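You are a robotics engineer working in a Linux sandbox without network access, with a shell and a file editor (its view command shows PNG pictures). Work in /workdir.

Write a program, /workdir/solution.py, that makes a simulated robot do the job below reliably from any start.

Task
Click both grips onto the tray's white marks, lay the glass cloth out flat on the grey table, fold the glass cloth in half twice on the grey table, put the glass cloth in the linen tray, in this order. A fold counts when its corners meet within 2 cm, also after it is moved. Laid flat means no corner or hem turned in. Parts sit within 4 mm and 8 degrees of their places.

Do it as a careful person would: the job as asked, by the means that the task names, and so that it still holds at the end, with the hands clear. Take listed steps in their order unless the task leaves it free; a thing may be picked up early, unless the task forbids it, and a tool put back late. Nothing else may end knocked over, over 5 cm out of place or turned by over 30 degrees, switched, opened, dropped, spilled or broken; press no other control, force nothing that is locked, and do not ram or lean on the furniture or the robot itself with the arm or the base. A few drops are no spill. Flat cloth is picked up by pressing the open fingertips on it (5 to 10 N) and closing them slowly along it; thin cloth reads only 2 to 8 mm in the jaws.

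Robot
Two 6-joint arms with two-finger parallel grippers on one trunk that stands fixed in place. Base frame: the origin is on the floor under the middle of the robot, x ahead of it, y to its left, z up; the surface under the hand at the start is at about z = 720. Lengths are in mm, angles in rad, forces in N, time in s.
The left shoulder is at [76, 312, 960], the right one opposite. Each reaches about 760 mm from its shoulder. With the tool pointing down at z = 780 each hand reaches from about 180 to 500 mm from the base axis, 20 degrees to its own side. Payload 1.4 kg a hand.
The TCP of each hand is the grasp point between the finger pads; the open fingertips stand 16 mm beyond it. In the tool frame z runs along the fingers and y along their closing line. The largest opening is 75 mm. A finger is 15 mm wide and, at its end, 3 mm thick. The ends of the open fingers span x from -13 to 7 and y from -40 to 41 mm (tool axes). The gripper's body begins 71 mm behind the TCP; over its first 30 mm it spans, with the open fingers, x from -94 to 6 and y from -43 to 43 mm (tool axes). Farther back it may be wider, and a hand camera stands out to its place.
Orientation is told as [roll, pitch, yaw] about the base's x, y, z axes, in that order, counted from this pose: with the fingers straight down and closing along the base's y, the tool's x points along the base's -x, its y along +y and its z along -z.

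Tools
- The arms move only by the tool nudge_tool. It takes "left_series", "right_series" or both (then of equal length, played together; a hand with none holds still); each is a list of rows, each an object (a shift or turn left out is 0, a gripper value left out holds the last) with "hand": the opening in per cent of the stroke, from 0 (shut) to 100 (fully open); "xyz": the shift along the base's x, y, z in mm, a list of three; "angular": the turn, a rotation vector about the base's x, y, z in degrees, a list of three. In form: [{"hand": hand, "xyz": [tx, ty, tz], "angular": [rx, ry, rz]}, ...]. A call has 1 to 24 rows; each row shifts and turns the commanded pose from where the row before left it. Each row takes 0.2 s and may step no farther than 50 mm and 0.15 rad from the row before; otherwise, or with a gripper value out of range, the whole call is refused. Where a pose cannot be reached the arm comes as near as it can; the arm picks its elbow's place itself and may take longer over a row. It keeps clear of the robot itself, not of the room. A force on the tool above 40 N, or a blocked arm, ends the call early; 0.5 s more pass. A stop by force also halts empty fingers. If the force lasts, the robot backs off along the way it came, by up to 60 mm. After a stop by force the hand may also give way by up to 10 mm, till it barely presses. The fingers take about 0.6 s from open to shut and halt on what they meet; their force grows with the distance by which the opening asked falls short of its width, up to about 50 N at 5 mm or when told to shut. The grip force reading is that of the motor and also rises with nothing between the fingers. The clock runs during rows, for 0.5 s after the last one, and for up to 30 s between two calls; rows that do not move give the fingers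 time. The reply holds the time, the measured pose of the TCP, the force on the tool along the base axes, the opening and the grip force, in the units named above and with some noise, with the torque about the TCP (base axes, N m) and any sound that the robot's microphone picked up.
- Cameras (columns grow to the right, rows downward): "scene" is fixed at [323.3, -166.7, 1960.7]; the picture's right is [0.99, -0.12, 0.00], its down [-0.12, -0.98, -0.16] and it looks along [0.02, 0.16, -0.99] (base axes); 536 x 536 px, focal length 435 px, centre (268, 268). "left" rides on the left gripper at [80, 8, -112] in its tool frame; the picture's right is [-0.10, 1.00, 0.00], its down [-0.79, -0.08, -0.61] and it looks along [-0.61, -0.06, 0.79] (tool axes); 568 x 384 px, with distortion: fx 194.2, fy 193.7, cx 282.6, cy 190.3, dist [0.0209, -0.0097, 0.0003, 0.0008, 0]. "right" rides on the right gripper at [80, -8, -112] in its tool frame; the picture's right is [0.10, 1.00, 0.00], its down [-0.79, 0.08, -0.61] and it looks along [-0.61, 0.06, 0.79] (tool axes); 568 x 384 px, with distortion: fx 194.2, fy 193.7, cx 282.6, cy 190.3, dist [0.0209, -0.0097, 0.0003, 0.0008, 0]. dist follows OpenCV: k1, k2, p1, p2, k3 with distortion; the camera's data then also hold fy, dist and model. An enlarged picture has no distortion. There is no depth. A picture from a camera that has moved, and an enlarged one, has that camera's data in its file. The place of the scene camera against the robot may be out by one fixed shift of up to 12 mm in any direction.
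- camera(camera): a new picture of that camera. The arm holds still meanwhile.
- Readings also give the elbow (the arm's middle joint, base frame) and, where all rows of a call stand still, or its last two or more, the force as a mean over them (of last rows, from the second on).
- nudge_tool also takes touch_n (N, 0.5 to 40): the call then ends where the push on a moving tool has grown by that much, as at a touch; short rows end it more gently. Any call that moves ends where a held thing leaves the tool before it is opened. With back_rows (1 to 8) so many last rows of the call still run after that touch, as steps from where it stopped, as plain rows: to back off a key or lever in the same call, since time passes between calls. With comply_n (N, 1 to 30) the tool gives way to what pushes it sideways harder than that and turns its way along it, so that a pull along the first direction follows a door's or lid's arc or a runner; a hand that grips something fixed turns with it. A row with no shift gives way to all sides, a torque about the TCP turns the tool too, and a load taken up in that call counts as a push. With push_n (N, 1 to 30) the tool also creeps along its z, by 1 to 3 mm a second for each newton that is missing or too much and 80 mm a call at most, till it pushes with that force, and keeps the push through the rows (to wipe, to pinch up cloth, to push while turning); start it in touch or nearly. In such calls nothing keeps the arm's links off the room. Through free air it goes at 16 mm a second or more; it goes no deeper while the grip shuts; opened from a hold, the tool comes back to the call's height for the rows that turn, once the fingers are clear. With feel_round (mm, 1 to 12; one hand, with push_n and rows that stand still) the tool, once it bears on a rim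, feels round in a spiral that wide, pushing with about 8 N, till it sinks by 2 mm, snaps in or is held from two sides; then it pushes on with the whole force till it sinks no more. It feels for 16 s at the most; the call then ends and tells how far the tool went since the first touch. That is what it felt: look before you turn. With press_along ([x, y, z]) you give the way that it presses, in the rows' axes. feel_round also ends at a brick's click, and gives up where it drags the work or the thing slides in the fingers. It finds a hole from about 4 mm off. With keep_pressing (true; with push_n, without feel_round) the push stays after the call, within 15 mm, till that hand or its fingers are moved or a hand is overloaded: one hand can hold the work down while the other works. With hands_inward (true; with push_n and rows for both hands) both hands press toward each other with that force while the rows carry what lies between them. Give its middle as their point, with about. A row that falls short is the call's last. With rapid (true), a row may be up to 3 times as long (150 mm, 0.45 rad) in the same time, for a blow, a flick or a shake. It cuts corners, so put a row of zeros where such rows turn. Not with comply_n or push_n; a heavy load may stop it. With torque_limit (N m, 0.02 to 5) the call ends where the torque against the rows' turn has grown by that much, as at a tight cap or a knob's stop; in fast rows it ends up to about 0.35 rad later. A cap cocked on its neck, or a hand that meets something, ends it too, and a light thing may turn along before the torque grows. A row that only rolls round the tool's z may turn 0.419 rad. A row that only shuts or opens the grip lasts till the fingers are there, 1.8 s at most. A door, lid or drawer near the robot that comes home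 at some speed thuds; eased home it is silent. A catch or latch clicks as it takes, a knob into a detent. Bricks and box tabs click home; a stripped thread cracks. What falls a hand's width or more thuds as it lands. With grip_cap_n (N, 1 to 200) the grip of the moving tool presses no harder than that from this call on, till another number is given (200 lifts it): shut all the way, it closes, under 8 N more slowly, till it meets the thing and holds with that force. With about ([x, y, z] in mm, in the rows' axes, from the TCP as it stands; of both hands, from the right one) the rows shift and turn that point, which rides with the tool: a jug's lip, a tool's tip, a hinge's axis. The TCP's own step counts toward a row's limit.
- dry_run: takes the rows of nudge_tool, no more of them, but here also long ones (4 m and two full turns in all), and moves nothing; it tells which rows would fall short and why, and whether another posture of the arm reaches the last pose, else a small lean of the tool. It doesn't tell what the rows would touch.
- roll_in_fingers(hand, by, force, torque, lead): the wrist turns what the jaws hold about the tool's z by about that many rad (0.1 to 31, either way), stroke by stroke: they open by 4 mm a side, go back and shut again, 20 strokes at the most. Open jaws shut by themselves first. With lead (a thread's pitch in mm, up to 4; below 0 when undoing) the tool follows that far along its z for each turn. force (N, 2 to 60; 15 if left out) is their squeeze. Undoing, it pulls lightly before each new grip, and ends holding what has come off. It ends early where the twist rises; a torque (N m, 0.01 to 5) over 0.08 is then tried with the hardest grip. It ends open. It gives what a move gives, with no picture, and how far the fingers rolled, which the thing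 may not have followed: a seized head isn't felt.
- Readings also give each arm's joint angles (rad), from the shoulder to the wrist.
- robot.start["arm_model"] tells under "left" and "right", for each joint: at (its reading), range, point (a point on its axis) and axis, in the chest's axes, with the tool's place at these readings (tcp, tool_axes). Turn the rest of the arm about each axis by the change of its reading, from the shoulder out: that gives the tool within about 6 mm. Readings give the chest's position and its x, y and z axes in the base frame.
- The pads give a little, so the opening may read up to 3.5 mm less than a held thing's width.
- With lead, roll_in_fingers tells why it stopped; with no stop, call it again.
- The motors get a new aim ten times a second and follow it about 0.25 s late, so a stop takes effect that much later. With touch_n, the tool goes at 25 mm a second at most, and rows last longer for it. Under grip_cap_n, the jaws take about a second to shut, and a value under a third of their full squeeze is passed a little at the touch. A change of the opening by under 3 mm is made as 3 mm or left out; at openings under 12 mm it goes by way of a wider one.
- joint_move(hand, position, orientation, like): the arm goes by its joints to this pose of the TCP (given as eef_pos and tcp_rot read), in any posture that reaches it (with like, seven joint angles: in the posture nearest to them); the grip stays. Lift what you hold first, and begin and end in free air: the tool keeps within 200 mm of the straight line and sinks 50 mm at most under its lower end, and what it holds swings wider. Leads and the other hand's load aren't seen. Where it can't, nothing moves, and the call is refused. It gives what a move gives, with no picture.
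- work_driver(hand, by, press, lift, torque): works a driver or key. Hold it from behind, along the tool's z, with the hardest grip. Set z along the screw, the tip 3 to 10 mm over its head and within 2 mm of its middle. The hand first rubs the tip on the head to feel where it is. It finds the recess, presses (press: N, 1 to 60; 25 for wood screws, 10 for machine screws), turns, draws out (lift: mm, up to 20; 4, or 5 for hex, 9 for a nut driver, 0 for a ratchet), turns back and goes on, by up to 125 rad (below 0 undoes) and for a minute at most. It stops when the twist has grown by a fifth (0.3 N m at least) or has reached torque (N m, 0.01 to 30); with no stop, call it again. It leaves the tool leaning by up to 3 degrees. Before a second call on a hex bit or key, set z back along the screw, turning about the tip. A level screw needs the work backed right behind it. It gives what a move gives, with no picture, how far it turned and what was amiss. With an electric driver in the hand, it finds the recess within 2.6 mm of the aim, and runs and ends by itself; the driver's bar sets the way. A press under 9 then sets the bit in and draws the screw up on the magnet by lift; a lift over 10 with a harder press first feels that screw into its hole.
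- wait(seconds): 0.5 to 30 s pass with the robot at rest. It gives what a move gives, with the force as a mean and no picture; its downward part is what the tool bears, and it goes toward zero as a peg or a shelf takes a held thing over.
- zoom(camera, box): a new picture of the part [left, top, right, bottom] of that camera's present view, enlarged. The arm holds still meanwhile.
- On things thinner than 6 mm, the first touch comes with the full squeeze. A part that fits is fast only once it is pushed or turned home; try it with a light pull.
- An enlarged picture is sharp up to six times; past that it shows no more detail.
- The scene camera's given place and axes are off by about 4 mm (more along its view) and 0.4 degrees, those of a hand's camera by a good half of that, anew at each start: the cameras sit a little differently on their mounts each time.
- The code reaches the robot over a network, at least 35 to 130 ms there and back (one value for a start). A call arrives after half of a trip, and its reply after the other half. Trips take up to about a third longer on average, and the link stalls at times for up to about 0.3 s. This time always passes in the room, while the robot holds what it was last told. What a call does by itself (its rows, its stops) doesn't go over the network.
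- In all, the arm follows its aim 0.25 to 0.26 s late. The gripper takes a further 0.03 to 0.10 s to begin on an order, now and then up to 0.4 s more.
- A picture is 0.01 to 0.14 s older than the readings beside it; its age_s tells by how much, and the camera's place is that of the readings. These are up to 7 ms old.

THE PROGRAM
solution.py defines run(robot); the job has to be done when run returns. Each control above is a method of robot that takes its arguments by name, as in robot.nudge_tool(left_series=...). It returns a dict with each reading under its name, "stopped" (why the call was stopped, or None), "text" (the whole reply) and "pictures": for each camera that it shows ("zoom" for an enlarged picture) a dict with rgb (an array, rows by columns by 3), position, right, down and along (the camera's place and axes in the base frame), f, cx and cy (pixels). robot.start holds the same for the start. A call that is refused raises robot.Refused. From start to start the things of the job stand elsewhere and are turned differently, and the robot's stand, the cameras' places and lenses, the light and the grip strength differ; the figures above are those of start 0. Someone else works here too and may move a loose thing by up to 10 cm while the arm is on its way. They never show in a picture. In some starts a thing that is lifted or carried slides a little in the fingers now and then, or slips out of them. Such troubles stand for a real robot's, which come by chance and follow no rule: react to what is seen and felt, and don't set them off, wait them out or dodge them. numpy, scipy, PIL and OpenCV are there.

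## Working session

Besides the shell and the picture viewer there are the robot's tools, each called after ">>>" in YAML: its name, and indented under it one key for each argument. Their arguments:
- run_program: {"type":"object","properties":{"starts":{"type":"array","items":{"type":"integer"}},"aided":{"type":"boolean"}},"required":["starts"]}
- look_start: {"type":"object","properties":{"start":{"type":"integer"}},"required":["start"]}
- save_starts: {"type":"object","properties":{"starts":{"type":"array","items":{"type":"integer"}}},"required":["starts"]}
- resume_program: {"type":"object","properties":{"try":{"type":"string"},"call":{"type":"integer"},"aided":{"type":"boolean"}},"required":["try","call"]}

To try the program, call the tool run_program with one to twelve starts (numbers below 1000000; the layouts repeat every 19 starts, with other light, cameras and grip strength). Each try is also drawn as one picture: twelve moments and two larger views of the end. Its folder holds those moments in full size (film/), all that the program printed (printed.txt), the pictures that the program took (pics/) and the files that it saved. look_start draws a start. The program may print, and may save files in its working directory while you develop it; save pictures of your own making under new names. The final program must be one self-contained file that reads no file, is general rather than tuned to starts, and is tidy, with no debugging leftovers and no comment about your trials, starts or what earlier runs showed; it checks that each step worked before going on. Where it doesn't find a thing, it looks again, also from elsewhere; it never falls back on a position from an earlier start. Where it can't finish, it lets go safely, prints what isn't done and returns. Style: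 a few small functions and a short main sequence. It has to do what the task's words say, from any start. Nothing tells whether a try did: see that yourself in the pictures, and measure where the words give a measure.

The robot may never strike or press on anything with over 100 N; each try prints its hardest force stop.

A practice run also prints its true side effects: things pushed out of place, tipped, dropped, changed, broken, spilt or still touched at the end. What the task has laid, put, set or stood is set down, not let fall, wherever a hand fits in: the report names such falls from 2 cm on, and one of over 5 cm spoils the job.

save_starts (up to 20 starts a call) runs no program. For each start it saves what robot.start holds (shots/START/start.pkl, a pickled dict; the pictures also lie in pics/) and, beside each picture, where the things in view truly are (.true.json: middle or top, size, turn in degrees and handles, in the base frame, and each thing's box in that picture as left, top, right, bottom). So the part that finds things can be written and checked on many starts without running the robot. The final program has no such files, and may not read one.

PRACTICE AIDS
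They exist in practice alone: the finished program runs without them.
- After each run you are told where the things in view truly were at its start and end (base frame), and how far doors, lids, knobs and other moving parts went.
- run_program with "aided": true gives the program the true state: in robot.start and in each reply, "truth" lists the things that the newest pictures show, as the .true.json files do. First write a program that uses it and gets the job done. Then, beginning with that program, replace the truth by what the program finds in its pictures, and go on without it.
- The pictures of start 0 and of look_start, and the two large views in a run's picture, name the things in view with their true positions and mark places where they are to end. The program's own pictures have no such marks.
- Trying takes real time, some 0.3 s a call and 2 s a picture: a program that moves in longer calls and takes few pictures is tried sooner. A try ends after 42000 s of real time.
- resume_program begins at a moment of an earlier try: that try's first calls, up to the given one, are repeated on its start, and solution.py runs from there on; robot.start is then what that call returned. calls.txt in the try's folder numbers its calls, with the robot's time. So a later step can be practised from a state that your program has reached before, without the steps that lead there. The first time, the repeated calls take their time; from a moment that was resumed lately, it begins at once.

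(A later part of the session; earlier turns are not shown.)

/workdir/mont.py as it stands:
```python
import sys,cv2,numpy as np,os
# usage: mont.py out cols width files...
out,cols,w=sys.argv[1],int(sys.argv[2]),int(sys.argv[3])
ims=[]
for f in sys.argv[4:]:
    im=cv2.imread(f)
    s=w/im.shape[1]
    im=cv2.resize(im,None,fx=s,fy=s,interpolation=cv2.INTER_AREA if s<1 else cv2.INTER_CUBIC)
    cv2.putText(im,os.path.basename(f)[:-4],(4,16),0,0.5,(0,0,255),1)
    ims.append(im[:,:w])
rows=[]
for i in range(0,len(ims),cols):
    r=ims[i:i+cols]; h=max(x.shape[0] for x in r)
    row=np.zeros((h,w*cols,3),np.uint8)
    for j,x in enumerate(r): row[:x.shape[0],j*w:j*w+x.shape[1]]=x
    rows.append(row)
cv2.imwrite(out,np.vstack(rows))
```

```bash
cd /workdir && sed -n 260,500p src/5_cloth.py
```

```text
    print("      end", last[::14] - 50)  # DEV
    return points[int(np.median(last)), 110]


def end_of(rig, cloth, hand):
    return end_near(rig, cloth.point(0, side_of(hand)), cloth.line + 90 * side_of(hand))


def stripe_border(view, place, line, reach=20, level=CLOTH_LEVEL - 1):
    """The point near a place where, going along a bearing, the green gives way to a stripe."""
    points = grid(at(place, level), (reach, 6), line, 0.25)
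    green = (view.sample(points, greenness) > 0).mean(1) > 0.5
    ends = np.nonzero(green[:-1] & ~green[1:])[0]
    if not len(ends):
        raise Trouble("a stripe is not in sight")
    return points[ends[0], 24]


def lopsidedness(rig, hand, line):
    """How much more cloth lies beyond a pinch of the middle line than before it."""
    view, place = rig.glance(hand), rig.pose(hand).pos
    far, near = (stripe_border(view, place + 55 * heading(way), way, 35) for way in (line, line + 180))
    print("      lopsided", hand, round((far - place) @ heading(line), 1), round((near - place) @ heading(line), 1))  # DEV
    return (far + near - 2 * place) @ heading(line) - STRIPE


def take_middle(rig, hand, goal, line):
    """Pinch up the long middle line at one of its ends."""
    level = goal.rot
    for roll in (0.0, -1.0, 1.0, -2.0):
        rig.jaws([hand], MIDDLE_PINCH)
        rig.settle({hand: raised(goal, 9)})
        goal = Pose(at(stripe_border(rig.glance(hand), goal.pos, line), TOUCH), tilted(level, heading(line), roll))
        held = pinch(rig, {hand: goal}, force=14, fingers=1)
        if 1.2 < rig.width(hand) < 3.3 and abs(lopsidedness(rig, hand, line)) < 10:
            return held[hand]
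        print("   RETRY middle", hand, rig.width(hand))  # DEV
        smooth_out(rig, held, {hand: np.zeros(3)})
    raise Trouble("the cloth's middle would not be pinched")


def first_fold(rig, cloth, middle):
    """Lift the long middle line till both halves hang together, and draw them down away from the robot."""
    ends, line = {h: end_of(rig, cloth, h) for h in HANDS}, cloth.line
    goals = {h: leaning(rig, h, at(ends[h] - 14 * side_of(h) * heading(line + 90), TOUCH), line - 90 * side_of(h), (10, 0, 20)) for h in HANDS}
    approach(rig, cloth, goals, MIDDLE_PINCH)
    goals = {h: take_middle(rig, h, goal, line) for h, goal in goals.items()}
    span, end = norm(goals["left"].pos - goals["right"].pos) + 4, 500

    def both(x, height):
        places = {h: np.array([x, middle + side_of(h) * span / 2, TOUCH + height]) for h in HANDS}
        return {h: holding(rig, h, places[h], facing(-90 * side_of(h), 10)) for h in HANDS}

    rig.move(through(both(460, 185), both(end - 238, 175)), step=20)
    check_hold(rig, HANDS)
    peek(rig, [], "hang")  # DEV
    rig.move(through(*(both(end - short, height) for short, height in ((232, 166), (155, 138), (105, 108), (58, 62), (14, 18), (0, 9)))), step=15)
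    rig.move(through(*(both(end + opening / 2, 8) for opening in (16, 32, 48))), openings=(16, 32, 48))
    rig.move(through(both(end + 24, 9), both(end + 22, 55)), step=15)
    park(rig)


def askew(rig, line, lower):
    """How far the half that the right hand is laying down lies too far ahead, judged by its stripe and that of the lower half."""
    view, place, backs = rig.glance("right"), rig.pose("right").pos, np.array([45, 60, 75, 90])
    seen = [stripe_border(view, place - back * heading(line + 90), line, 40, TABLE + 5) @ heading(line) for back in backs]
    print("      top stripe", np.array(seen) - lower, "hand", round(place @ heading(line) - lower, 1)); save("peek", view.image)  # DEV
    return np.polyfit(backs, seen, 1)[1] - lower + 13.5


def second_fold(rig, cloth):
    """Sweep up both layers of the strip's right end and roll it over onto the left one, till the fold lies at the middle."""
    line, half, start = cloth.line, cloth.size[0] / 2, at(cloth.point(0, -1), TOUCH)
    way, across = heading(line + 90), heading(line)

    def over(forward, height, tilt=0.0):
        return {"right": holding(rig, "right", start + forward * way + height * UP, tilted(facing(line, 15), -way, tilt), -way)}

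    def stripe_at(forward):
        return stripe_border(rig.glance("right"), start + forward * way, line, 35) @ across

    approach(rig, cloth, over(19, 1, 2.4), 52)
    rig.settle(over(19, 9, 2.4))
    held = stripe_at(25) + 12  # the pinch draws the corners in a little
    held -= pinch(rig, over(19, 1, 2.4))["right"].pos @ across
    check_hold(rig, ["right"], layers=2)
    far = end_of(rig, cloth, "left")
    lower = stripe_border(rig.look(far, 120), far - 20 * way, line, 35) @ across
    rig.move(through(over(70, 70), over(160, 140), over(half, 175)), step=20)
    start = at(far - 2 * half * way, TOUCH)
    rig.move(over(2 * half - 150, 125), step=15)
    forward = 2 * half - 62
    for _ in range(5):
        with suppress(Trouble):
            seen = stripe_at(2 * half - 20)
            print("   lower", round(seen - lower, 1), "held", round(held, 1))  # DEV
            lower = seen if abs(seen - lower) < 16 else lower
        start += (lower - held - start @ across) * across
        if _ and excess < 2.5:
            break
        rig.settle(over(forward, 60), within=2, tries=2)
        excess = 0.4 * (2 * half - 44 - forward)
        with suppress(Trouble):
            excess = (far - end_near(rig, far - half * way, line - 90)) @ way - half + 6
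        print("   at", round(forward - 2 * half), "excess", round(excess, 1))  # DEV
        forward += np.clip(1.5 * excess, 7, 30) * (excess >= 2.5)
    for tries_left in (2, 1, 0):
        rig.settle(over(forward + 6, 18), within=2, tries=1)
        miss = 0.0
        with suppress(Trouble):
            miss = np.clip(askew(rig, line, lower), -20, 20)
        print("   askew", round(miss, 1))  # DEV
        if abs(miss) < 4 or not tries_left:
            break
        rig.move(over(forward - 30, 95), step=15)
        start -= 0.8 * miss * across
        rig.move(over(forward - 30, 95))
        rig.settle(over(forward, 60), within=2, tries=2)
    rig.jaws(["right"], 14, 30, 30)
    with suppress(Trouble): print("   askew open", round(askew(rig, line, lower), 1))  # DEV
    rig.move(through(over(forward + 41, 16), over(forward + 47, 35), over(forward + 47, 70)), step=10)
    park(rig, ["right"])


def uncurl(rig, cloth):
    """Pin the packet with one finger, stroke its curled corners down with the other, and bend them the other way."""
    line, way, end = cloth.line, heading(cloth.line + 90), end_of(rig, cloth, "left")
    pin = leaning(rig, "left", at(end - 75 * way - 55 * heading(line), TOUCH + 4), line, (15, 20, 27, 10))

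    def opened(opening, lift=0.0):
        return {"left": Pose(pin.pos + opening / 2 * way + lift / 2 * UP, tilted(pin.rot, -way, np.degrees(lift / opening)))}

    def stroke(openings, force, lift=0.0):
        with suppress(Trouble):
            rig.move(through(*(opened(opening, lift * min(1, opening / 25 - 0.6)) for opening in openings)), load=force * UP, openings=openings)

    approach(rig, cloth, opened(26), 26)
    pin = Pose(bear_down(rig, opened(26), 8)["left"].pos - 13 * way, pin.rot)
    stroke(np.linspace(26, 62, 6), 6, lift=3.5)
    with suppress(Trouble):
        rig.press(opened(62), 11)
    stroke((55, 48, 41, 34), 11)
    peek(rig, ["left"], "gathered")  # DEV
    stroke((42, 50, 58), 7)
    rig.move({"left": [raised(rig.pose("left"), height) for height in (0, 45)]}, step=12)
    peek(rig, ["left"], "up")  # DEV
    park(rig, ["left"])


# ---------------------------------------------------------------- putting it away

LANE = 345.0  # the x along which the packet is pushed past the tray
OVERHANG = 31.0  # how far the packet's loose end juts over the table's edge to be taken


def slide_to_edge(rig, cloth, edge):
    """Push the packet under the fingertips past the tray, till its loose end juts over the table's left edge."""
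    line, way, end = cloth.line, heading(cloth.line + 90), end_of(rig, cloth, "left")
    start = holding(rig, "left", at(end - 75 * way, TOUCH + 4), facing(line - 30, 10))
    approach(rig, cloth, {"left": start}, 20)
    rig.settle({"left": raised(start, 8)}, within=2, tries=2)
    rig.move({"left": raised(start, 1)}, step=8)
    rig.press({"left": start}, 6)
    last = edge + OVERHANG - (end - rig.pose("left").pos) @ way
    path = [holding(rig, "left", at((LANE, start.pos[1] + share * (last - start.pos[1])), TOUCH + 4), facing(-30, 10)) for share in (0.1, 0.5, 1)]
    rig.move({"left": path}, step=15, load=6 * UP)
    for _ in range(3):
        miss = at(path[-1].pos - rig.pose("left").pos, 0)
        print("   miss", miss)  # DEV
        if abs(miss[1]) < 2:
            break
        rig.trim["left"][:3] += 0.8 * miss
        rig.move({"left": path[-1]}, step=8, load=6 * UP)
    rig.move({"left": [raised(rig.pose("left"), height) for height in (0, 45)]}, step=12)
    park(rig, ["left"])


def take_packet(rig, tray, place):
    """Bring one finger up under the end that juts out at a place on the table's edge, and shut the other on all four layers."""
    def jaw(out, height, opening=STROKE):
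        return {"left": Pose(place + out * heading(90) + height * UP - TIP * rot[:, 2] - (opening / 2 + 1.5) * rot[:, 1], rot)}

    for lean in (10, 15, 20, 25, 30, 5, 0):
        rot = tilted(facing(15, lean), heading(105), 50)
        if all(rig.reaches("left", jaw(*stage)["left"]) for stage in ((50, 50), (50, -35), (10, -35))):
            break
    else:
        raise Trouble("the table's edge is out of reach")
    print("   lean", lean)  # DEV
    rig.jaws(["left"], STROKE)
    rig.travel(jaw(50, 50))
    rig.locate("left", tray.outline, yellowness)
    rig.move(jaw(50, -5))
    rig.locate("left", tray.outline, yellowness)
    rig.settle(jaw(45, -33), within=2, tries=2)
    rig.settle(jaw(11, -33), within=1.5)
    peek(rig, ["left"], "under")  # DEV
    rig.move(through(jaw(15, -15), jaw(10, 3)), step=8)
    peek(rig, ["left"], "up")  # DEV
    with suppress(Trouble):
        rig.move(through(*(jaw(8, 3, opening) for opening in (55, 35, 14))), openings=(55, 35, 14))
    rig.jaws(["left"], 0)
    peek(rig, ["left"], f"shut {rig.width('left')}")  # DEV
    if not 2.8 < rig.width("left") < 6.5:
        rig.jaws(["left"], 35)
        rig.move(through(jaw(45, 3, 35), jaw(50, 50, 35)), step=12)
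        raise Trouble("the fingers do not hold all four layers")


def lay_in_tray(rig, tray):
    """Let the packet hang from its level loose end, and draw it down into the tray away from the robot."""
    start, hem = rig.pose("left").pos, heading(0) @ rig.pose("left").rot
    lean, last = np.degrees(np.arctan2(hem[2], -hem[0])), 85

    def carried(place, degrees, tilt=-8):  # with the wrist tipped back, the corners cannot fold under
        ahead = heading(degrees + 90)
        return holding(rig, "left", place, tilted(facing(degrees, lean), ahead, tilt), ahead)

    def over(along, height):
        return carried(tray.point(along, 14, FLOOR + TIP + height), tray.yaw - 90)

    rig.move({"left": [carried(start + (0, -18, 14), 0, 20), carried(start + (0, -36, 25), 0)]}, step=15)
    rig.move({"left": [carried(start + (0, -90, 110), 0), carried(at(start + (0, -160, 0), TOUCH + 200), 0),
                       carried(at(start + (0, -180, 0), TOUCH + 295), -30), over(-130, 295), over(-146, 245)]}, step=20)
    peek(rig, ["left"], "hang")  # DEV
    check_hold(rig, ["left"], layers=2)
    rig.move({"left": [over(-105, 218), over(-52, 185), over(last - 55, 90), over(last - 12, 40), over(last, 18)]}, step=14)
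    peek(rig, ["left"], "low")  # DEV
    rig.move({"left": [over(last + opening / 2, 18) for opening in (14, 26)]}, openings=(14, 26))
    rig.move({"left": [over(last + 35, 18), over(last + 38, 45), over(last + 30, 90)]}, step=15)
    park(rig)
```

```bash
cd /workdir && ls runs | tail -15 && cut -c1-220 runs/157_start69/log.txt | head -150
```

```text
156_start52
156_start54
156_start59
157_start45
157_start59
157_start60
157_start61
157_start62
157_start63
157_start64
157_start65
157_start66
157_start67
157_start68
157_start69
   tray [488.8 260.3] -5.4 [([499.0, 259.0, 740.0], -5.0)]
   tray [488.8 260.2] -5.39 [([499.0, 259.0, 740.0], -5.0)]
   TRUE grip  in tray [-49.9  19.7] [725.0, 747.0] yaw 0.0 tilt 0 tray [499.0, 259.0] -5.0
   TRUE grip  in tray [ 50.  -20.7] [725.0, 747.0] yaw 0.0 tilt 0 tray [499.0, 259.0] -5.0
      grip [441.3 283.9 736. ] 15.3 83.2 84.5 0.21
      grip [537.  234.2 736. ] 16.9 82.6 84.8 0.23
   locate#1 left chg [-12.4   1.6   4.3] [-1.2  1.3  1.1] err [0. 0. 0.] [0. 0. 0.] sd [2.3 1.  1.7] [0.3 0.7 0.2] fit 253 / 877 chi 2.2
   locate#2 left chg [-1.2  0.  -0.6] [-0.  0.  0.] err [-12.1   1.8   4.2] [-1.2  1.3  1.1] sd [1.6 0.6 1.1] [0.3 0.5 0.2] fit 204 / 935 chi 0.2
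      grip [444.  284.3 736. ] 19.8 82.9 86.6 0.34
   locate#3 left chg [-0.6  0.3 -0.2] [-0.  -0.2  0.1] err [-13.2   1.6   3.1] [-1.1  1.4  1.1] sd [0.6 0.7 1.4] [0.4 0.3 0.2] fit 261 / 936 chi 0.2
      mark 0.4 0.54 1.08
      held 1.0 -3.5 width 13.7
   locate#4 left chg [-0.1 -0.5 -0.4] [-0.1 -0.2 -0.3] err [-13.7   1.6   2.6] [-1.2  1.1  1.2] sd [0.5 1.  1.3] [0.4 0.2 0.2] fit 248 / 685 chi 0.9
   TRUE grip over in tray [-162.5   -1.2] [764.0, 786.0] yaw 0.0 tilt 1 tray [499.0, 259.0] -5.0
      in 0 2 [-1.1  1.9  4. ]
      press 0 9 [-1.2  2.6 -0.5] 8.8
   note: 26.0 ['heard: snap']
      press 0 16 [-1.4  2.4 -2. ] 16.1
   tray [488.8 260.2] -5.41 [([499.0, 259.0, 740.0], -5.0)]
   TRUE grip  in tray [-162.7    0.8] [748.0, 770.0] yaw 0.0 tilt 0 tray [499.0, 259.0] -5.0
   TRUE grip  in tray [ 50.  -20.7] [725.0, 747.0] yaw 0.0 tilt 0 tray [499.0, 259.0] -5.0
   locate#5 left chg [1.1 4.5 2.1] [ 0.6 -0.3  0.2] err [-14.3   0.4   1.5] [-1.5  0.7  0.6] sd [0.5 0.6 1.5] [0.4 0.2 0.3] fit 397 / 660 chi 2.8
   tray [385.  260.4] -4.4 [([395.0, 259.0, 740.0], -4.0)]
   TRUE grip  in tray [-163.4    0.6] [748.0, 770.0] yaw 0.0 tilt 0 tray [395.0, 259.0] -4.0
   TRUE grip  in tray [ 49.6 -20.6] [725.0, 747.0] yaw 0.0 tilt 0 tray [395.0, 259.0] -4.0
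      grip [433.7 235.3 736. ] 15.4 82.2 85.7 0.2
   locate#6 left chg [-2.7 -3.1 -2. ] [-0.6  0.5 -0.1] err [-11.5   5.9   4.3] [-0.7  0.6  1. ] sd [0.7 0.3 0.4] [0.2 0.2 0.1] fit 467 / 1100 chi 2.9
   locate#7 left chg [-0.1 -1.   0.7] [-0.2  0.  -0. ] err [-14.    2.8   2.1] [-1.2  1.1  0.9] sd [0.7 0.4 0.5] [0.2 0.2 0.2] fit 316 / 1319 chi 0.9
      grip [438.5 236.  736. ] 26.6 79.0 86.2 0.34
Looking again: the fingers did not get hold.
   tray [384.9 260.4] -4.4 [([395.0, 259.0, 740.0], -4.0)]
   TRUE grip  in tray [-163.4    0.6] [748.0, 770.0] yaw 0.0 tilt 0 tray [395.0, 259.0] -4.0
   TRUE grip  in tray [ 38.5 -20.4] [725.0, 739.0] yaw 1.0 tilt 90 tray [395.0, 259.0] -4.0
      grip [422.1 235.5 736. ] 22.3 80.9 86.9 0.17
   locate#8 left chg [5.9 1.5 1.3] [ 0.4 -1.4  0.1] err [-15.6   3.    0.8] [-1.1  1.4  0.9] sd [1.  1.1 0.5] [0.2 0.3 0.2] fit 236 / 1446 chi 3.4
   locate#9 left chg [0.3 1.6 0.3] [0.2 0.1 0.1] err [-9.4  4.4  2. ] [-0.7  0.1  1. ] sd [0.9 0.6 0.5] [0.3 0.2 0.2] fit 198 / 1235 chi 1.0
      grip [421.4 237.2 736. ] 24.2 83.2 86.5 0.31
Looking again: the fingers did not get hold.
   tray [385.  260.4] -4.41 [([395.0, 259.0, 740.0], -4.0)]
   TRUE grip  in tray [-163.4    0.6] [748.0, 770.0] yaw 0.0 tilt 0 tray [395.0, 259.0] -4.0
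   TRUE grip  in tray [ 34.5 -19.6] [725.0, 739.0] yaw 0.0 tilt 90 tray [395.0, 259.0] -4.0
      grip [418.  236.3 736. ] 22.2 81.3 85.9 0.17
   locate#10 left chg [-4.9 -3.3 -0.5] [-0.7  1.1 -0.2] err [-8.7  5.7  3.1] [-0.5  0.   1.2] sd [0.8 0.4 0.4] [0.2 0.2 0.1] fit 479 / 1015 chi 3.2
   locate#11 left chg [-0.6 -1.   0. ] [-0.1  0.1 -0.1] err [-13.5   2.5   2.5] [-1.2  1.1  0.9] sd [0.7 0.3 0.4] [0.2 0.2 0.2] fit 355 / 1250 chi 0.7
      grip [420.3 236.2 736. ] 26.1 80.7 86.7 0.34
Looking again: the fingers did not get hold.
   tray [384.9 260.4] -4.39 [([395.0, 259.0, 740.0], -4.0)]
   TRUE grip  in tray [-163.4    0.6] [748.0, 770.0] yaw 0.0 tilt 0 tray [395.0, 259.0] -4.0
   TRUE grip  in tray [ 38.5 -20.4] [725.0, 739.0] yaw 1.0 tilt 90 tray [395.0, 259.0] -4.0
      grip [422.2 236.1 736. ] 22.2 81.1 86.5 0.18
   locate#12 left chg [ 0.3  0.5 -0.3] [ 0.1 -0.1  0.1] err [-14.2   1.5   2.4] [-1.3  1.2  0.9] sd [0.8 0.4 0.4] [0.2 0.2 0.2] fit 393 / 1006 chi 0.4
   locate#13 left chg [0.1 0.5 0.5] [0.  0.  0.2] err [-13.8   2.1   2.2] [-1.2  1.1  1. ] sd [0.7 0.4 0.4] [0.2 0.2 0.2] fit 271 / 1133 chi 0.7
      grip [424.7 235.8 736. ] 26.2 80.7 87.3 0.34
   note: 113.6 ['stopped in row 1 (left hand): the force on the tool passed its limit at 40 N (the readings are from after the stop); the commanded pose is now the mea']
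Looking again: stopped in row 1 (left hand): the force on the tool passed its limit at 40 N (the readings are from after the stop); the commanded pose is now the measured one.
   tray [385.  260.4] -4.41 [([395.0, 259.0, 740.0], -4.0)]
   TRUE grip  in tray [-163.4    0.6] [748.0, 770.0] yaw 0.0 tilt 0 tray [395.0, 259.0] -4.0
   TRUE grip  in tray [ 38.5 -20.4] [725.0, 739.0] yaw 0.0 tilt 90 tray [395.0, 259.0] -4.0
      grip [422.3 235.9 736. ] 22.3 81.3 86.1 0.17
   locate#14 left chg [-0.5  0.1 -0.3] [-0.   0.1 -0.1] err [-13.8   2.6   2.6] [-1.1  1.2  1.2] sd [0.7 0.3 0.4] [0.2 0.2 0.2] fit 440 / 1052 chi 0.2
   locate#15 left chg [ 0.  -0.7  0. ] [-0.1 -0.  -0.1] err [-14.2   2.8   2.4] [-1.2  1.2  1.1] sd [0.7 0.3 0.4] [0.2 0.2 0.2] fit 340 / 1211 chi 0.3
      grip [424.5 235.8 736. ] 26.0 80.9 86.6 0.34
Looking again: the fingers did not get hold.
   tray [385.  260.4] -4.41 [([395.0, 259.0, 740.0], -4.0)]
   TRUE grip  in tray [-163.4    0.6] [748.0, 770.0] yaw 0.0 tilt 0 tray [395.0, 259.0] -4.0
   TRUE grip  in tray [ 37.5 -20.4] [725.0, 739.0] yaw 0.0 tilt 90 tray [395.0, 259.0] -4.0
      grip [421. 236. 736.] 22.2 81.1 86.1 0.17
   locate#16 left chg [0.2 1.1 0. ] [ 0.2 -0.1  0.1] err [-14.3   2.    2.3] [-1.3  1.2  1. ] sd [0.7 0.3 0.4] [0.2 0.2 0.2] fit 422 / 1009 chi 0.8
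   locate#17 left chg [-0.1 -0.3 -0. ] [-0.1  0.  -0. ] err [-13.9   3.1   2.4] [-1.1  1.1  1.1] sd [0.7 0.3 0.4] [0.2 0.2 0.2] fit 329 / 1210 chi 0.1
      grip [423.4 235.9 736. ] 26.0 81.0 86.7 0.34
   note: 148.3 ['stopped in row 1 (left hand): the force on the tool passed its limit at 40 N (the readings are from after the stop); the commanded pose is now the mea']
Looking again: stopped in row 1 (left hand): the force on the tool passed its limit at 40 N (the readings are from after the stop); the commanded pose is now the measured one.
   tray [385.  260.4] -4.4 [([395.0, 259.0, 740.0], -4.0)]
   TRUE grip  in tray [-163.4    0.6] [748.0, 770.0] yaw 0.0 tilt 0 tray [395.0, 259.0] -4.0
   TRUE grip  in tray [ 37.5 -20.4] [725.0, 739.0] yaw 0.0 tilt 90 tray [395.0, 259.0] -4.0
      grip [421.3 235.8 736. ] 22.3 81.6 86.4 0.17
   locate#18 left chg [-0.1 -0.6 -0. ] [-0.1 -0.  -0. ] err [-14.2   2.7   2.3] [-1.2  1.1  1.1] sd [0.7 0.4 0.4] [0.2 0.2 0.2] fit 400 / 1005 chi 0.2
   locate#19 left chg [ 0.2  0.7 -0.2] [0.1 0.  0.2] err [-14.1   2.1   2.4] [-1.3  1.1  1. ] sd [0.7 0.4 0.4] [0.2 0.2 0.2] fit 281 / 1114 chi 0.5
      grip [423.6 235.9 736. ] 26.2 80.8 86.9 0.34
Looking again: the fingers did not get hold.
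   tray [385.  260.4] -4.41 [([395.0, 259.0, 740.0], -4.0)]
   TRUE grip  in tray [-163.4    0.6] [748.0, 770.0] yaw 0.0 tilt 0 tray [395.0, 259.0] -4.0
   TRUE grip  in tray [ 37.5 -20.4] [725.0, 739.0] yaw 0.0 tilt 90 tray [395.0, 259.0] -4.0
      grip [420.4 235.6 736. ] 22.3 81.4 86.4 0.17
   locate#20 left chg [-0.3 -0.2  0.3] [-0.   0.  -0.1] err [-14.    2.8   2.2] [-1.2  1.1  1.2] sd [0.7 0.4 0.4] [0.2 0.2 0.2] fit 397 / 1006 chi 0.2
   locate#21 left chg [ 0.1 -0.3 -0. ] [-0. -0. -0.] err [-14.1   2.6   2.5] [-1.2  1.1  1.1] sd [0.7 0.4 0.4] [0.2 0.2 0.2] fit 285 / 1086 chi 0.1
      grip [422.8 235.7 736. ] 26.2 81.0 86.6 0.34
Looking again: the fingers did not get hold.
   tray [385.  260.3] -4.41 [([395.0, 259.0, 740.0], -4.0)]
   TRUE grip  in tray [-163.4    0.6] [748.0, 770.0] yaw 0.0 tilt 0 tray [395.0, 259.0] -4.0
   TRUE grip  in tray [ 37.5 -20.4] [725.0, 739.0] yaw 0.0 tilt 90 tray [395.0, 259.0] -4.0
      grip [421.  235.5 736. ] 22.3 81.2 86.2 0.18
   locate#22 left chg [ 0.1  0.2 -0.1] [ 0.1 -0.  -0.1] err [-14.2   2.2   2.4] [-1.2  1.1  1.1] sd [0.7 0.3 0.4] [0.2 0.2 0.2] fit 411 / 1052 chi 0.1
   locate#23 left chg [-0.4 -0.9  0.2] [-0.1  0.1 -0. ] err [-14.    2.4   2.5] [-1.2  1.1  1. ] sd [0.7 0.4 0.4] [0.2 0.2 0.2] fit 305 / 1259 chi 0.5
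      grip [423.2 235.5 736. ] 26.1 81.0 86.6 0.34
Looking again: the fingers did not get hold.
   tray [385.  260.3] -4.41 [([395.0, 259.0, 740.0], -4.0)]
   TRUE grip  in tray [-163.4    0.6] [748.0, 770.0] yaw 0.0 tilt 0 tray [395.0, 259.0] -4.0
   TRUE grip  in tray [ 43.6 -21. ] [725.0, 739.0] yaw 1.0 tilt 90 tray [395.0, 259.0] -4.0
      grip [427.2 234.8 736. ] 22.4 81.5 86.6 0.18
   locate#24 left chg [ 0.1  1.  -0.2] [ 0.1 -0.   0.1] err [-14.5   1.6   2.6] [-1.3  1.1  1. ] sd [0.7 0.4 0.4] [0.2 0.2 0.2] fit 386 / 990 chi 0.6
   locate#25 left chg [ 0.2  0.2 -0.2] [ 0.1 -0.   0.1] err [-14.3   2.6   2.5] [-1.2  1.1  1.1] sd [0.7 0.5 0.5] [0.2 0.2 0.2] fit 236 / 1154 chi 0.1
      grip [429.6 234.4 736. ] 26.5 81.4 87.4 0.34
Looking again: the fingers did not get hold.
   tray [385.  260.3] -4.42 [([395.0, 259.0, 740.0], -4.0)]
   TRUE grip  in tray [-163.4    0.6] [748.0, 770.0] yaw 0.0 tilt 0 tray [395.0, 259.0] -4.0
   TRUE grip  in tray [ 44.6 -20.9] [725.0, 739.0] yaw 0.0 tilt 90 tray [395.0, 259.0] -4.0
      grip [428.  234.5 736. ] 22.4 81.3 86.6 0.18
   locate#26 left chg [-0.1 -1.   0.1] [-0.1 -0.  -0.2] err [-14.2   2.9   2.2] [-1.2  1.1  1.2] sd [0.7 0.4 0.4] [0.2 0.2 0.2] fit 406 / 1034 chi 0.6
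   locate#27 left chg [-0.1 -0.  -0. ] [0.  0.1 0. ] err [-14.1   1.9   2.5] [-1.3  1.1  1. ] sd [0.7 0.4 0.4] [0.2 0.2 0.2] fit 281 / 1195 chi 0.0
      grip [430.3 234.5 736. ] 26.5 80.8 87.2 0.34
Looking again: the fingers did not get hold.
   tray [385.  260.3] -4.41 [([395.0, 259.0, 740.0], -4.0)]
   TRUE grip  in tray [-163.4    0.6] [748.0, 770.0] yaw 0.0 tilt 0 tray [395.0, 259.0] -4.0
   TRUE grip  in tray [ 45.6 -20.9] [725.0, 739.0] yaw 0.0 tilt 90 tray [395.0, 259.0] -4.0
      grip [428.4 234.3 736. ] 22.3 81.2 86.5 0.18
   locate#28 left chg [-0.1 -0.3 -0.2] [ 0.1 -0.  -0.1] err [-14.4   1.9   2.3] [-1.3  1.1  1. ] sd [0.7 0.4 0.4] [0.2 0.2 0.2] fit 396 / 1033 chi 0.2
   locate#29 left chg [ 0.1 -0.   0.3] [-0.   0.   0.1] err [-14.4   1.6   2.2] [-1.2  1.1  0.9] sd [0.7 0.4 0.5] [0.2 0.2 0.2] fit 258 / 1167 chi 0.2
      grip [430.9 234.2 736. ] 26.9 80.9 87.2 0.34
Looking again: the fingers did not get hold.
```

```bash
cd /workdir && cat st.py sec.sh x4.py pk.py mk.sh nog.sh; ./st.py 157
```

```text
#!/usr/bin/env python3
# st.py NNN... : one line per step of each try
import sys, glob, re, numpy as np
for n in sys.argv[1:]:
    for d in sorted(glob.glob(f"runs/{n}_start*"), key=lambda d: int(d.split("start")[1])):
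        out, step, extra, t = [], "grips", [], ""
        for l in open(d + "/log.txt"):
            if l.startswith("STEP"): step = l.split()[1]; extra = []
            elif "peek pinched" in l: extra.append("w" + re.search(r"\[(.*?)\]", l).group(1).replace(", ", "/"))
            elif "peek shut" in l: extra.append("w" + l.split()[2])
            elif l.startswith("Looking again"): extra.append("!" + l[15:60].strip())
            elif l.startswith("STATE"): t = l.split()[1]
            elif "TRUE cloth" in l and step:
                c = np.array(eval(l[l.index("[["):l.index("]]") + 2])); op = float(l[l.index("]]") + 2:].split()[0]); top = float(l[l.index("]]") + 2:].split()[1])
                D = lambda i, j: np.linalg.norm(c[i] - c[j])
                if step == "spread": r = f"{op} h{top - 720:.0f}"
                elif step == "fold1": r = f"{(c[0] - c[1]).tolist()}{(c[3] - c[2]).tolist()} {D(0,1):.0f}/{D(3,2):.0f}".replace(" ", "", 4)
                elif step == "grips": r = ""
                else: r = f"{(c[0] - c[3]).tolist()}{(c[1] - c[2]).tolist()} {D(0,3):.0f}/{D(1,2):.0f}|{D(0,1):.0f}/{D(3,2):.0f}|{D(0,2):.0f}/{D(1,3):.0f}".replace(" ", "", 4)
                out.append(" ".join([step, *extra, r]).strip()); step = None
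        if step: out.append(" ".join([step, *extra, "?"]))
        print(d[5:], "t", t, " ; ".join(out))
#!/bin/bash
# sec.sh RUN step starts... : log of that step
R=$1; S=$2; shift 2
for s in "$@"; do echo == $s; awk -v s="STEP $S" '/^STEP/{f=($0==s)} f' runs/${R}_start$s/log.txt | grep -v "locate\|STATE\|   tray\|corners\|felt\|  end \|box\|${X:-XXX}" | sed 's/np.float64//g; s/array//g; s/  */ /g; s/01,12,23,30,02,13://; s/TRUE cloth/T/; s/; the commanded.*//' | cut -c1-${W:-170}; done
#!/usr/bin/env python3
# x4.py devfile TESTS RUN:n [RUN:n ...] : builds with these states (picked by time), prints the calls to resume at
import sys, re, subprocess
dev, tests, *specs = sys.argv[1:]
states = {}
for spec in specs:
    run, n = spec.split(":")
    lines = [l for l in open(f"runs/{run}/log.txt") if l.startswith("STATE")]
    line = lines[int(n) - 1 if int(n) > 0 else int(n)]
    t = float(line.split()[1]); state = eval(line[line.index("["):line.rindex("]") + 1])
    best = None
    for l in open(f"runs/{run}/calls.txt"):
        p = l.split()
        try:
            if float(p[1]) <= t + 0.001 and p[3] == "nudge_tool": best = p
        except (ValueError, IndexError): pass
    states[t] = state
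    print(run, "resume at", best[:4])
open("dev/_v.py", "w").write(open(f"dev/{dev}.py").read() + f"\nSTATES = {states}\nTESTS = {tests}\n" + '''
def run(robot):
    rig = Rig(robot)
    restore(rig, STATES[min(STATES, key=lambda t: abs(t - rig.now["t"]))])
    try:
        TESTS(rig)
    except (Trouble, IndexError, TypeError, StopIteration) as t:
        import traceback; print(traceback.format_exc()[-600:])
        builtins.print("FAILED", repr(t))
        let_go(rig, HANDS)
    print("   box", Cloth(rig).box()); dump(rig)
''')
print(subprocess.run(["./b.sh", "dev/_v.py"], capture_output=True, text=True).stdout.split("\n")[0])
#!/usr/bin/env python3
# pk.py RUN step cols width [starts...] : montage of the pictures that a step saved (peeks and the cloth after it)
import sys, glob, re, subprocess, os
n, step, cols, width, *starts = sys.argv[1:]
files = []
for d in sorted(glob.glob(f"runs/{n}_start*"), key=lambda d: int(d.split("start")[1])):
    if starts and d.split("start")[1] not in starts: continue
    pics = sorted(glob.glob(d + "/d[0-9]*.png"))
    cloths = [i for i, p in enumerate(pics) if p.endswith("_cloth.png")]
    steps, k = [], -1
    for l in open(d + "/log.txt"):
        if "TRUE cloth" in l: k += 1
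        if l.startswith("STEP") and l.split()[1] == step: steps.append(k)
    if not steps: continue
    k = steps[-1] if step == "spread" else steps[0]
    part = pics[cloths[k] + 1:(cloths[k + 1] + 1 if k + 1 < len(cloths) else None)]
    files += [p for p in part if "loc_" not in p and "close" not in p]
subprocess.run(["python3", "mont.py", "m.png", cols, width, *files])
print(len(files))
#!/bin/bash
cat "$@" > /workdir/solution.py; python3 -m py_compile /workdir/solution.py && echo built; date
#!/bin/bash
# full chain without the grips
sed 's/^        fit_grips(rig)$/        pass/' src/6_main.py > dev/_nog.py && ./b.sh dev/_nog.py
157_start45 t 484.6 grips ; spread 0.41 h62 ; spread w2.3 w2.2 0.97 h14 ; fold1 w2.6 w2.2 [-8,5,2][-9,7,0] 10/11 ; fold2 w4.0 [4,-7,1][4,-8,-10] 8/13|10/13|9/17 ; uncurl [6,-8,0][4,-13,-5] 10/14|10/11|9/20 ; slide [6,-7,4][4,-17,-6] 10/18|11/13|11/20 ; stow w4.6 [-8,-7,0][-10,-6,-7] 11/14|9/9|6/19 ; home [-8,-7,0][-9,-7,-7] 11/13|9/9|6/19
157_start59 t 501.5 grips ; spread 0.4 h65 ; spread w0.0 w2.5 w2.2 0.97 h7 ; fold1 w2.2 w2.9 [-8,1,1][-5,5,2] 8/7 ; fold2 w4.1 [-9,-8,-15][-8,-4,-20] 19/22|7/8|24/19 ; uncurl [-8,-12,0][-5,-15,-8] 14/18|9/8|19/15 ; slide [-9,-12,5][-6,-18,1] 16/19|9/7|20/17 ; stow w3.8 [-4,7,-5][-2,2,-11] 9/11|8/5|14/8 ; home [-5,6,-5][-3,3,-12] 9/13|8/6|14/9
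157_start60 t 600.7 grips ; spread 0.41 h61 ; spread w0.0 w2.5 w2.2 0.97 h15 ; spread w2.8 w2.2 0.98 h7 ; fold1 w2.2 w2.2 [-8,3,1][-9,4,3] 9/10 ; fold2 w4.2 [-5,-8,2][-4,-7,-11] 10/14|8/13|15/12 ; uncurl [-5,-14,2][-2,-9,-6] 15/11|8/11|12/17 ; slide [-4,-7,11][-2,-12,-2] 14/12|9/12|11/15 ; stow w3.9 [0,-4,-2][4,-6,-6] 4/9|6/8|9/10 ; home [0,-3,-2][4,-6,-6] 4/9|6/7|8/10
157_start61 t 436.9 grips ; spread 0.41 h63 ; spread w2.2 w2.2 0.97 h6 ; fold1 w2.1 w2.1 [-15,2,0][-11,3,3] 15/12 ; fold2 w5.0 [8,-11,0][14,-8,-12] 14/20|15/16|14/26 ; uncurl [9,-11,0][15,-10,-3] 14/18|15/10|9/27 ; slide [8,-10,4][15,-12,-1] 13/19|16/10|9/28 ; stow w3.5 [-3,-12,0][-7,-20,-3] 12/21|14/7|8/27 ; home [-3,-11,0][-5,-20,-3] 11/21|15/7|7/26
157_start62 t 472.8 grips ; spread 0.41 h63 ; spread w2.6 w2.6 0.98 h9 ; fold1 w2.3 w2.3 [-10,4,2][-7,5,1] 11/9 ; fold2 w4.0 [1,3,-13][3,3,-18] 13/18|10/9|18/18 ; uncurl [3,1,-1][6,0,-8] 3/10|10/8|7/13 ; slide [3,-7,-11][6,-11,-17] 13/21|12/9|17/23 ; stow w3.0 [5,-9,1][-6,-20,-7] 10/22|19/6|13/23 ; home [4,-10,0][-9,-19,-7] 11/22|20/5|13/23
157_start63 t 502.1 grips ; spread 0.4 h63 ; spread w2.5 w2.1 0.97 h14 ; fold1 w2.2 w2.2 [-15,3,4][-7,4,6] 16/10 ; fold2 w4.4 [9,-16,0][17,-13,-9] 18/23|14/12|15/29 ; uncurl [9,-18,1][18,-20,-2] 20/27|16/7|16/33 ; slide [7,-8,16][16,-20,8] 19/27|15/12|16/30 ; stow w3.6 [-8,-13,1][-8,-23,-4] 15/25|15/7|10/30 ; home [-8,-14,1][-8,-23,-4] 16/25|14/7|11/30
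157_start64 t 268.1 grips ; spread 0.4 h67 ; spread w0.0 !the corner is no longer there. 0.44 h64 ; spread !a place on the cloth is out of reach. 0.44 h64
157_start65 t 343.3 grips ; spread 0.41 h64 ; spread w2.7 w2.1 0.97 h15 ; spread w2.7 w2.7 0.96 h20
157_start66 t 477.8 grips ; spread 0.42 h54 ; spread w2.2 w2.5 0.97 h8 ; fold1 w2.2 w2.2 [-8,-2,2][-6,2,2] 8/7 ; fold2 w5.0 [2,-21,1][2,-16,-3] 21/16|7/9|18/22 ; uncurl [0,-17,6][6,-35,-6] 18/36|22/5|19/36 ; slide [-1,-15,10][16,-41,8] 18/45|34/5|17/48 ; stow w3.2 [-11,-2,-5][-16,-14,-23] 12/31|23/4|11/33 ; home [-11,-2,-5][-14,-14,-23] 12/30|23/5|10/32
157_start67 t 473.3 grips ; spread 0.4 h64 ; spread w1.9 w2.1 0.99 h8 ; fold1 w2.1 w2.1 [-20,3,0][-9,3,0] 20/9 ; fold2 w4.6 [7,2,-4][19,8,-12] 8/24|21/14|16/28 ; uncurl [7,1,-3][19,6,-12] 8/23|20/13|14/27 ; slide [8,-15,-12][19,-19,-22] 21/35|18/13|28/34 ; stow w4.8 [-2,-12,-1][-202,-77,1] 12/216|221/14|21/226 ; home [-2,-12,-1][-203,-74,1] 12/216|221/14|21/226
157_start68 t 361.0 grips ; spread 0.41 h57 ; spread w2.2 w2.6 0.96 h19 ; spread w2.2 w2.2 0.97 h17
157_start69 t  grips !the fingers did not get hold. !the fingers did not get hold. !the fingers did not get hold. !stopped in row 1 (left hand): the force on th !the fingers did not get hold. !stopped in row 1 (left hand): the force on th !the fingers did not get hold. !the fingers did not get hold. !the fingers did not get hold. !the fingers did not get hold. !the fingers did not get hold. !the fingers did not get hold. ?
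```

```bash
cd /workdir && ls runs/157_start69 | head -20; python3 mont.py m.png 2 800 runs/157_start69/d00{2,6,7}_loc_left.png runs/157_start69/d009_loc_left.png; head -80 runs/157_start69/calls.txt | tail -32 | cut -c1-200; grep -h "      grip" runs/157_start*/log.txt | awk '{print $(NF-3)}' | sort -n | uniq -c | awk '{printf "%s:%s ", $2, $1}'
```

```text
calls.txt
d001_loc_left.png
d002_loc_left.png
d003_loc_left.png
d004_loc_left.png
d005_loc_left.png
d006_loc_left.png
d007_loc_left.png
d008_loc_left.png
d009_loc_left.png
d010_loc_left.png
d011_loc_left.png
d012_loc_left.png
d013_loc_left.png
d014_loc_left.png
d015_loc_left.png
d016_loc_left.png
d017_loc_left.png
d018_loc_left.png
d019_loc_left.png
49 45.3 s nudge_tool
50 46.3 s nudge_tool
51 47.2 s nudge_tool
52 49.4 s nudge_tool
53 49.4 s zoom
54 49.5 s zoom
55 50.0 s zoom
56 51.1 s nudge_tool
57 54.0 s nudge_tool
58 54.1 s camera
59 55.5 s nudge_tool
60 55.5 s camera
61 56.5 s nudge_tool
62 57.7 s nudge_tool
63 58.5 s nudge_tool
64 59.4 s nudge_tool
65 60.1 s nudge_tool
66 61.1 s nudge_tool
67 62.0 s nudge_tool
68 63.0 s nudge_tool
69 63.9 s nudge_tool
70 66.9 s nudge_tool
71 66.9 s zoom
72 67.0 s zoom
73 67.5 s zoom
74 68.6 s nudge_tool
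75 72.4 s nudge_tool
76 72.4 s camera
77 73.8 s nudge_tool
78 73.9 s camera
79 74.9 s nudge_tool
80 75.9 s nudge_tool
11.3:1 11.7:1 13.6:1 13.7:1 13.8:1 14.2:1 15.0:2 15.1:3 15.3:2 15.4:2 15.5:1 15.6:1 15.7:1 15.8:1 16.0:1 16.1:1 16.3:1 16.4:2 16.5:2 16.6:1 16.7:2 16.9:1 17.1:3 17.2:1 17.3:1 17.4:1 17.5:3 17.7:1 17.9:1 18.0:1 18.1:1 18.3:3 18.4:1 18.6:3 18.8:2 19.1:1 19.3:1 19.5:1 19.8:2 20.1:1 20.3:1 20.4:1 20.5:1 20.6:1 20.7:1 21.1:1 21.2:1 21.3:1 21.9:1 22.2:3 22.3:6 22.4:2 23.2:1 24.2:1 26.0:2 26.1:2 26.2:3 26.5:2 26.6:1 26.9:2 
```

View /workdir/m.png

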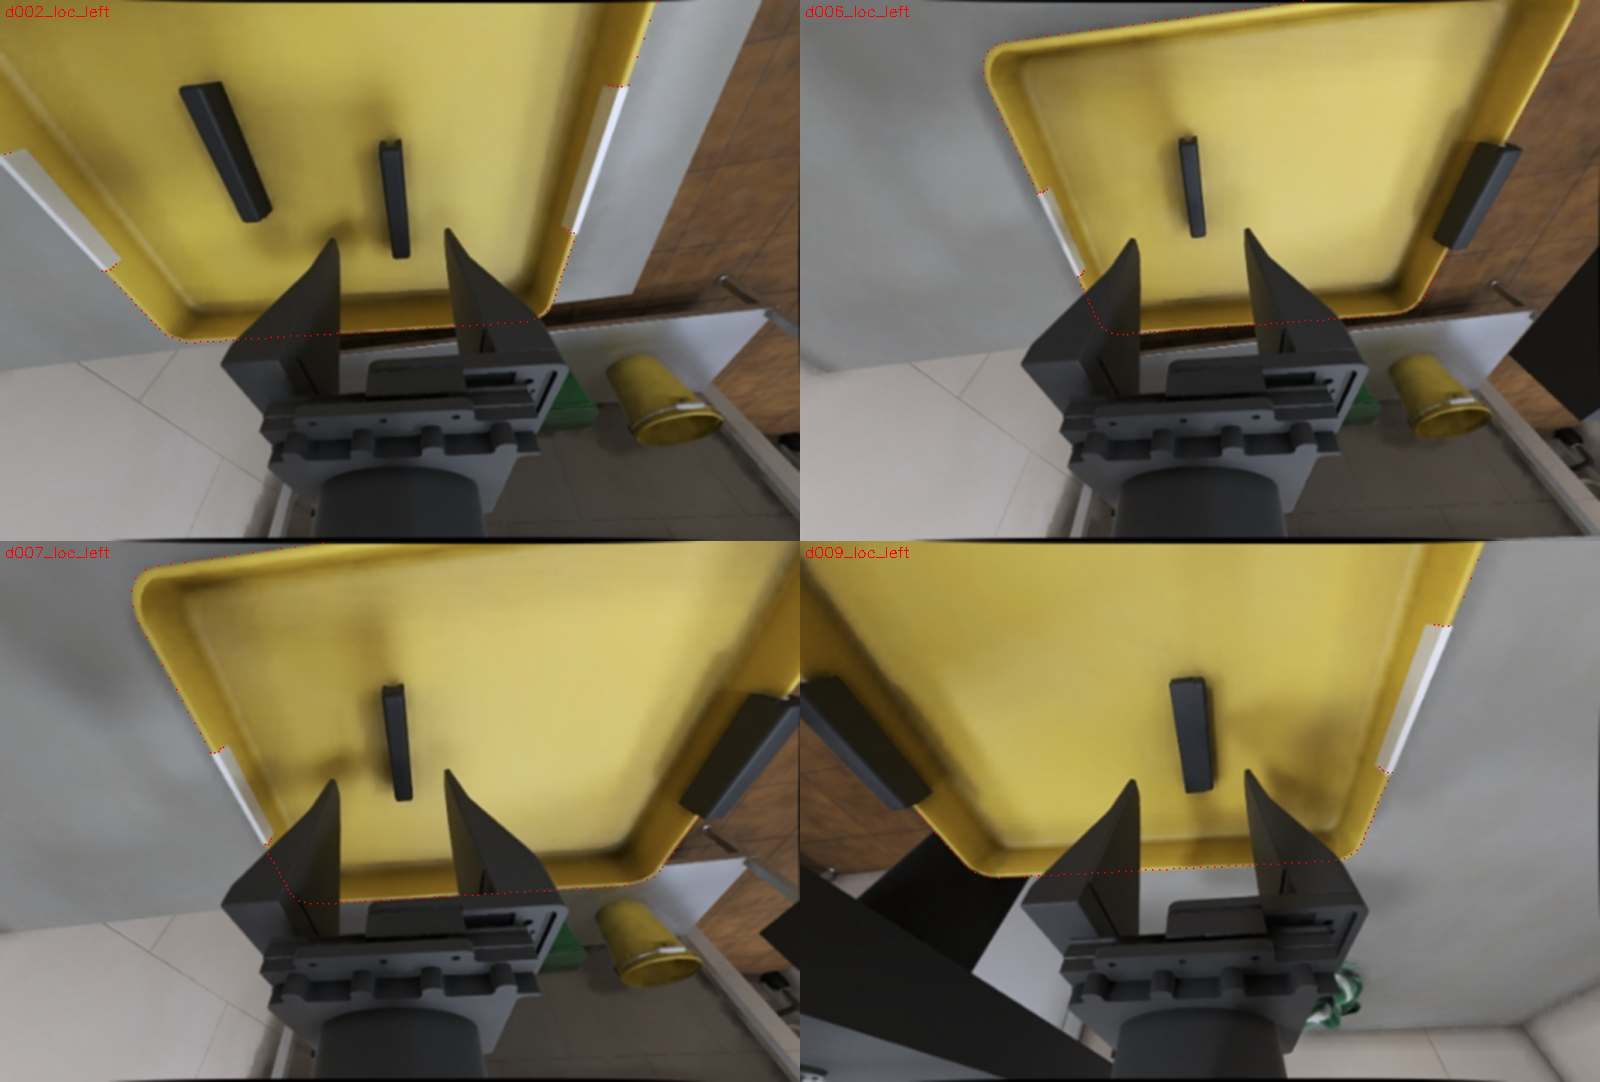

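```bash
cd /workdir && for d in runs/*_start*; do f=$d/log.txt; [ -f $f ] || continue; if grep -q "heard: snap" $f; then n=$(awk '/^STEP|edges|TRUE cloth/{exit} /Looking again/{print}' $f | cut -c15-70 | tr '\n' '|' | cut -c1-200); echo "$d $n"; fi; done | awk '{c++; if (NF>1) print} END{print c}'; grep -l "slid in\|slipp\|slides" runs/*/printed.txt 2>/dev/null | head; ls runs/157_start69 | grep -v "^d0"
```

```text
runs/016_start4  the grip did not snap on.|
runs/017_start13  the grip did not snap on.| the grip would not go over the rim.|
runs/017_start9  the grip did not snap on.|
runs/018_start24  stopped in row 1 (left hand): the force on the tool pas|
runs/018_start9  the grip did not snap on.| no loose grip is in sight.| no loose grip is in sight.| no loose grip is in sight.| no loose grip is in sight.| no loose grip is in sight.| no loose grip is in sight.| no l
runs/157_start69  the fingers did not get hold.| the fingers did not get hold.| the fingers did not get hold.| stopped in row 1 (left hand): the force on the tool pas| the fingers did not get hold.| stopped in row 1 (
58
calls.txt
film
film.png
log.txt
pics
printed.txt
solution.py
```

```bash
cd /workdir && cat runs/157_start69/printed.txt | head -20; for d in runs/*_start*; do f=$d/log.txt; [ -f $f ] || continue; if grep -q "heard: snap" $f; then awk -v d=$d '/^STEP|edges|TRUE cloth/{exit} /      held /{printf "%s/%s ", $2, $3} /left the tool|thud/{printf "SLIP "} END{print d}' $f; fi; done | tail -60 | awk '{printf "%s; ", $0}'; grep -h "left the tool" runs/1[0-9][0-9]_*/log.txt | cut -c1-200 | sed 's/note: [0-9.]*//; s/row [0-9]*//' | sort | uniq -c | sort -rn | head
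```

```text
FAILED the grips would not go on
-1.7/-2.5 runs/016_start1; -0.0/-0.9 0.0/-0.9 runs/016_start2; 0.0/0.7 -1.0/0.5 0.2/0.4 runs/016_start4; -0.5/1.0 runs/016_start9; 0.5/-2.3 -1.2/-1.7 runs/017_start1; 4.8/2.4 2.8/2.1 1.0/1.2 1.5/1.3 runs/017_start13; 1.8/0.4 -1.0/0.1 runs/017_start4; -1.0/1.7 0.0/1.9 runs/017_start9; -0.7/2.0 2.8/0.7 runs/018_start13; 1.2/0.7 4.0/-0.3 runs/018_start24; -1.2/0.3 -0.5/-0.6 runs/018_start31; 1.2/-0.4 0.7/-0.7 runs/018_start33; 4.8/1.5 -0.0/-1.9 runs/018_start36; 0.5/3.8 1.3/2.3 runs/018_start9; 2.3/-0.5 -0.2/-0.5 runs/064_start0; 0.2/3.8 1.0/2.2 runs/064_start12; 2.5/0.7 2.2/-0.3 runs/064_start17; 2.0/-0.4 0.8/-1.0 runs/064_start3; 2.0/-1.6 1.2/-2.6 runs/064_start5; -0.2/1.7 0.0/2.3 runs/064_start9; 1.2/-0.1 1.2/-0.5 runs/095_start0; 1.8/-2.0 0.0/-2.7 runs/095_start1; 0.3/-0.3 2.0/-2.2 runs/095_start10; 2.5/-0.1 0.5/-0.6 runs/095_start11; -0.5/-0.9 -0.3/-1.1 runs/095_start2; 1.2/0.1 1.2/-1.5 runs/095_start3; 1.8/0.7 0.0/0.1 runs/095_start4; 1.3/-1.9 2.2/-2.8 runs/095_start5; 1.0/-0.5 1.5/-1.1 runs/095_start6; 3.0/1.7 3.0/0.2 runs/095_start7; -0.7/-0.9 -0.2/-1.0 runs/095_start8; -0.7/3.6 -1.0/2.1 runs/095_start9; 0.5/-0.8 -2.5/-0.5 runs/110_start40; -1.0/0.4 -0.7/-0.6 runs/110_start41; 2.2/-0.7 2.0/-2.1 runs/110_start42; 0.3/0.9 1.5/0.0 runs/110_start43; 1.0/-0.1 1.8/-1.1 runs/110_start44; 1.2/1.1 -0.3/-0.4 runs/110_start45; -0.5/-2.8 0.3/-2.5 runs/110_start46; -0.0/0.8 0.0/1.0 runs/110_start47; 0.5/-0.6 -0.8/-0.8 runs/156_start40; 1.5/1.6 1.5/-0.1 runs/156_start45; 1.5/0.8 0.8/1.0 runs/156_start47; -0.8/-0.4 -2.0/-2.2 runs/156_start52; 3.2/-1.5 0.2/-3.0 runs/156_start54; -1.5/0.5 2.3/0.9 runs/156_start59; 2.7/1.0 0.7/-0.1 runs/157_start45; -1.2/0.8 0.8/0.9 runs/157_start59; 1.0/-1.7 2.7/-2.6 runs/157_start60; -0.2/3.1 1.3/1.7 runs/157_start61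; 0.5/0.3 3.5/-0.4 runs/157_start62; 4.5/-1.3 0.2/-2.7 runs/157_start63; 3.2/-0.5 -3.5/-2.0 runs/157_start64; -1.8/-2.4 0.8/-2.6 runs/157_start65; 2.8/0.7 0.3/1.7 runs/157_start66; -0.8/1.5 2.0/0.2 runs/157_start67; 1.5/-0.8 2.5/1.5 runs/157_start68; 1.0/-3.5 runs/157_start69;      15     ['stopped in  (right hand): the held thing left the tool; the commanded pose is now the measured one']
     14     ['stopped in  (left hand): the held thing left the tool; the commanded pose is now the measured one']
      2     ['hardest press of base, trunk or arm so far: 40 N', 'stopped in  (right hand): the held thing left the tool; the commanded pose is now the measured one']
      1 Looking again: stopped in  (right hand): the held thing left the tool; the commanded pose is now the measured one.
      1 <run_path>.Trouble: stopped in  (right hand): the held thing left the tool; the commanded pose is now the measured one
      1 <run_path>.Trouble: stopped in  (left hand): the held thing left the tool; the commanded pose is now the measured one
```

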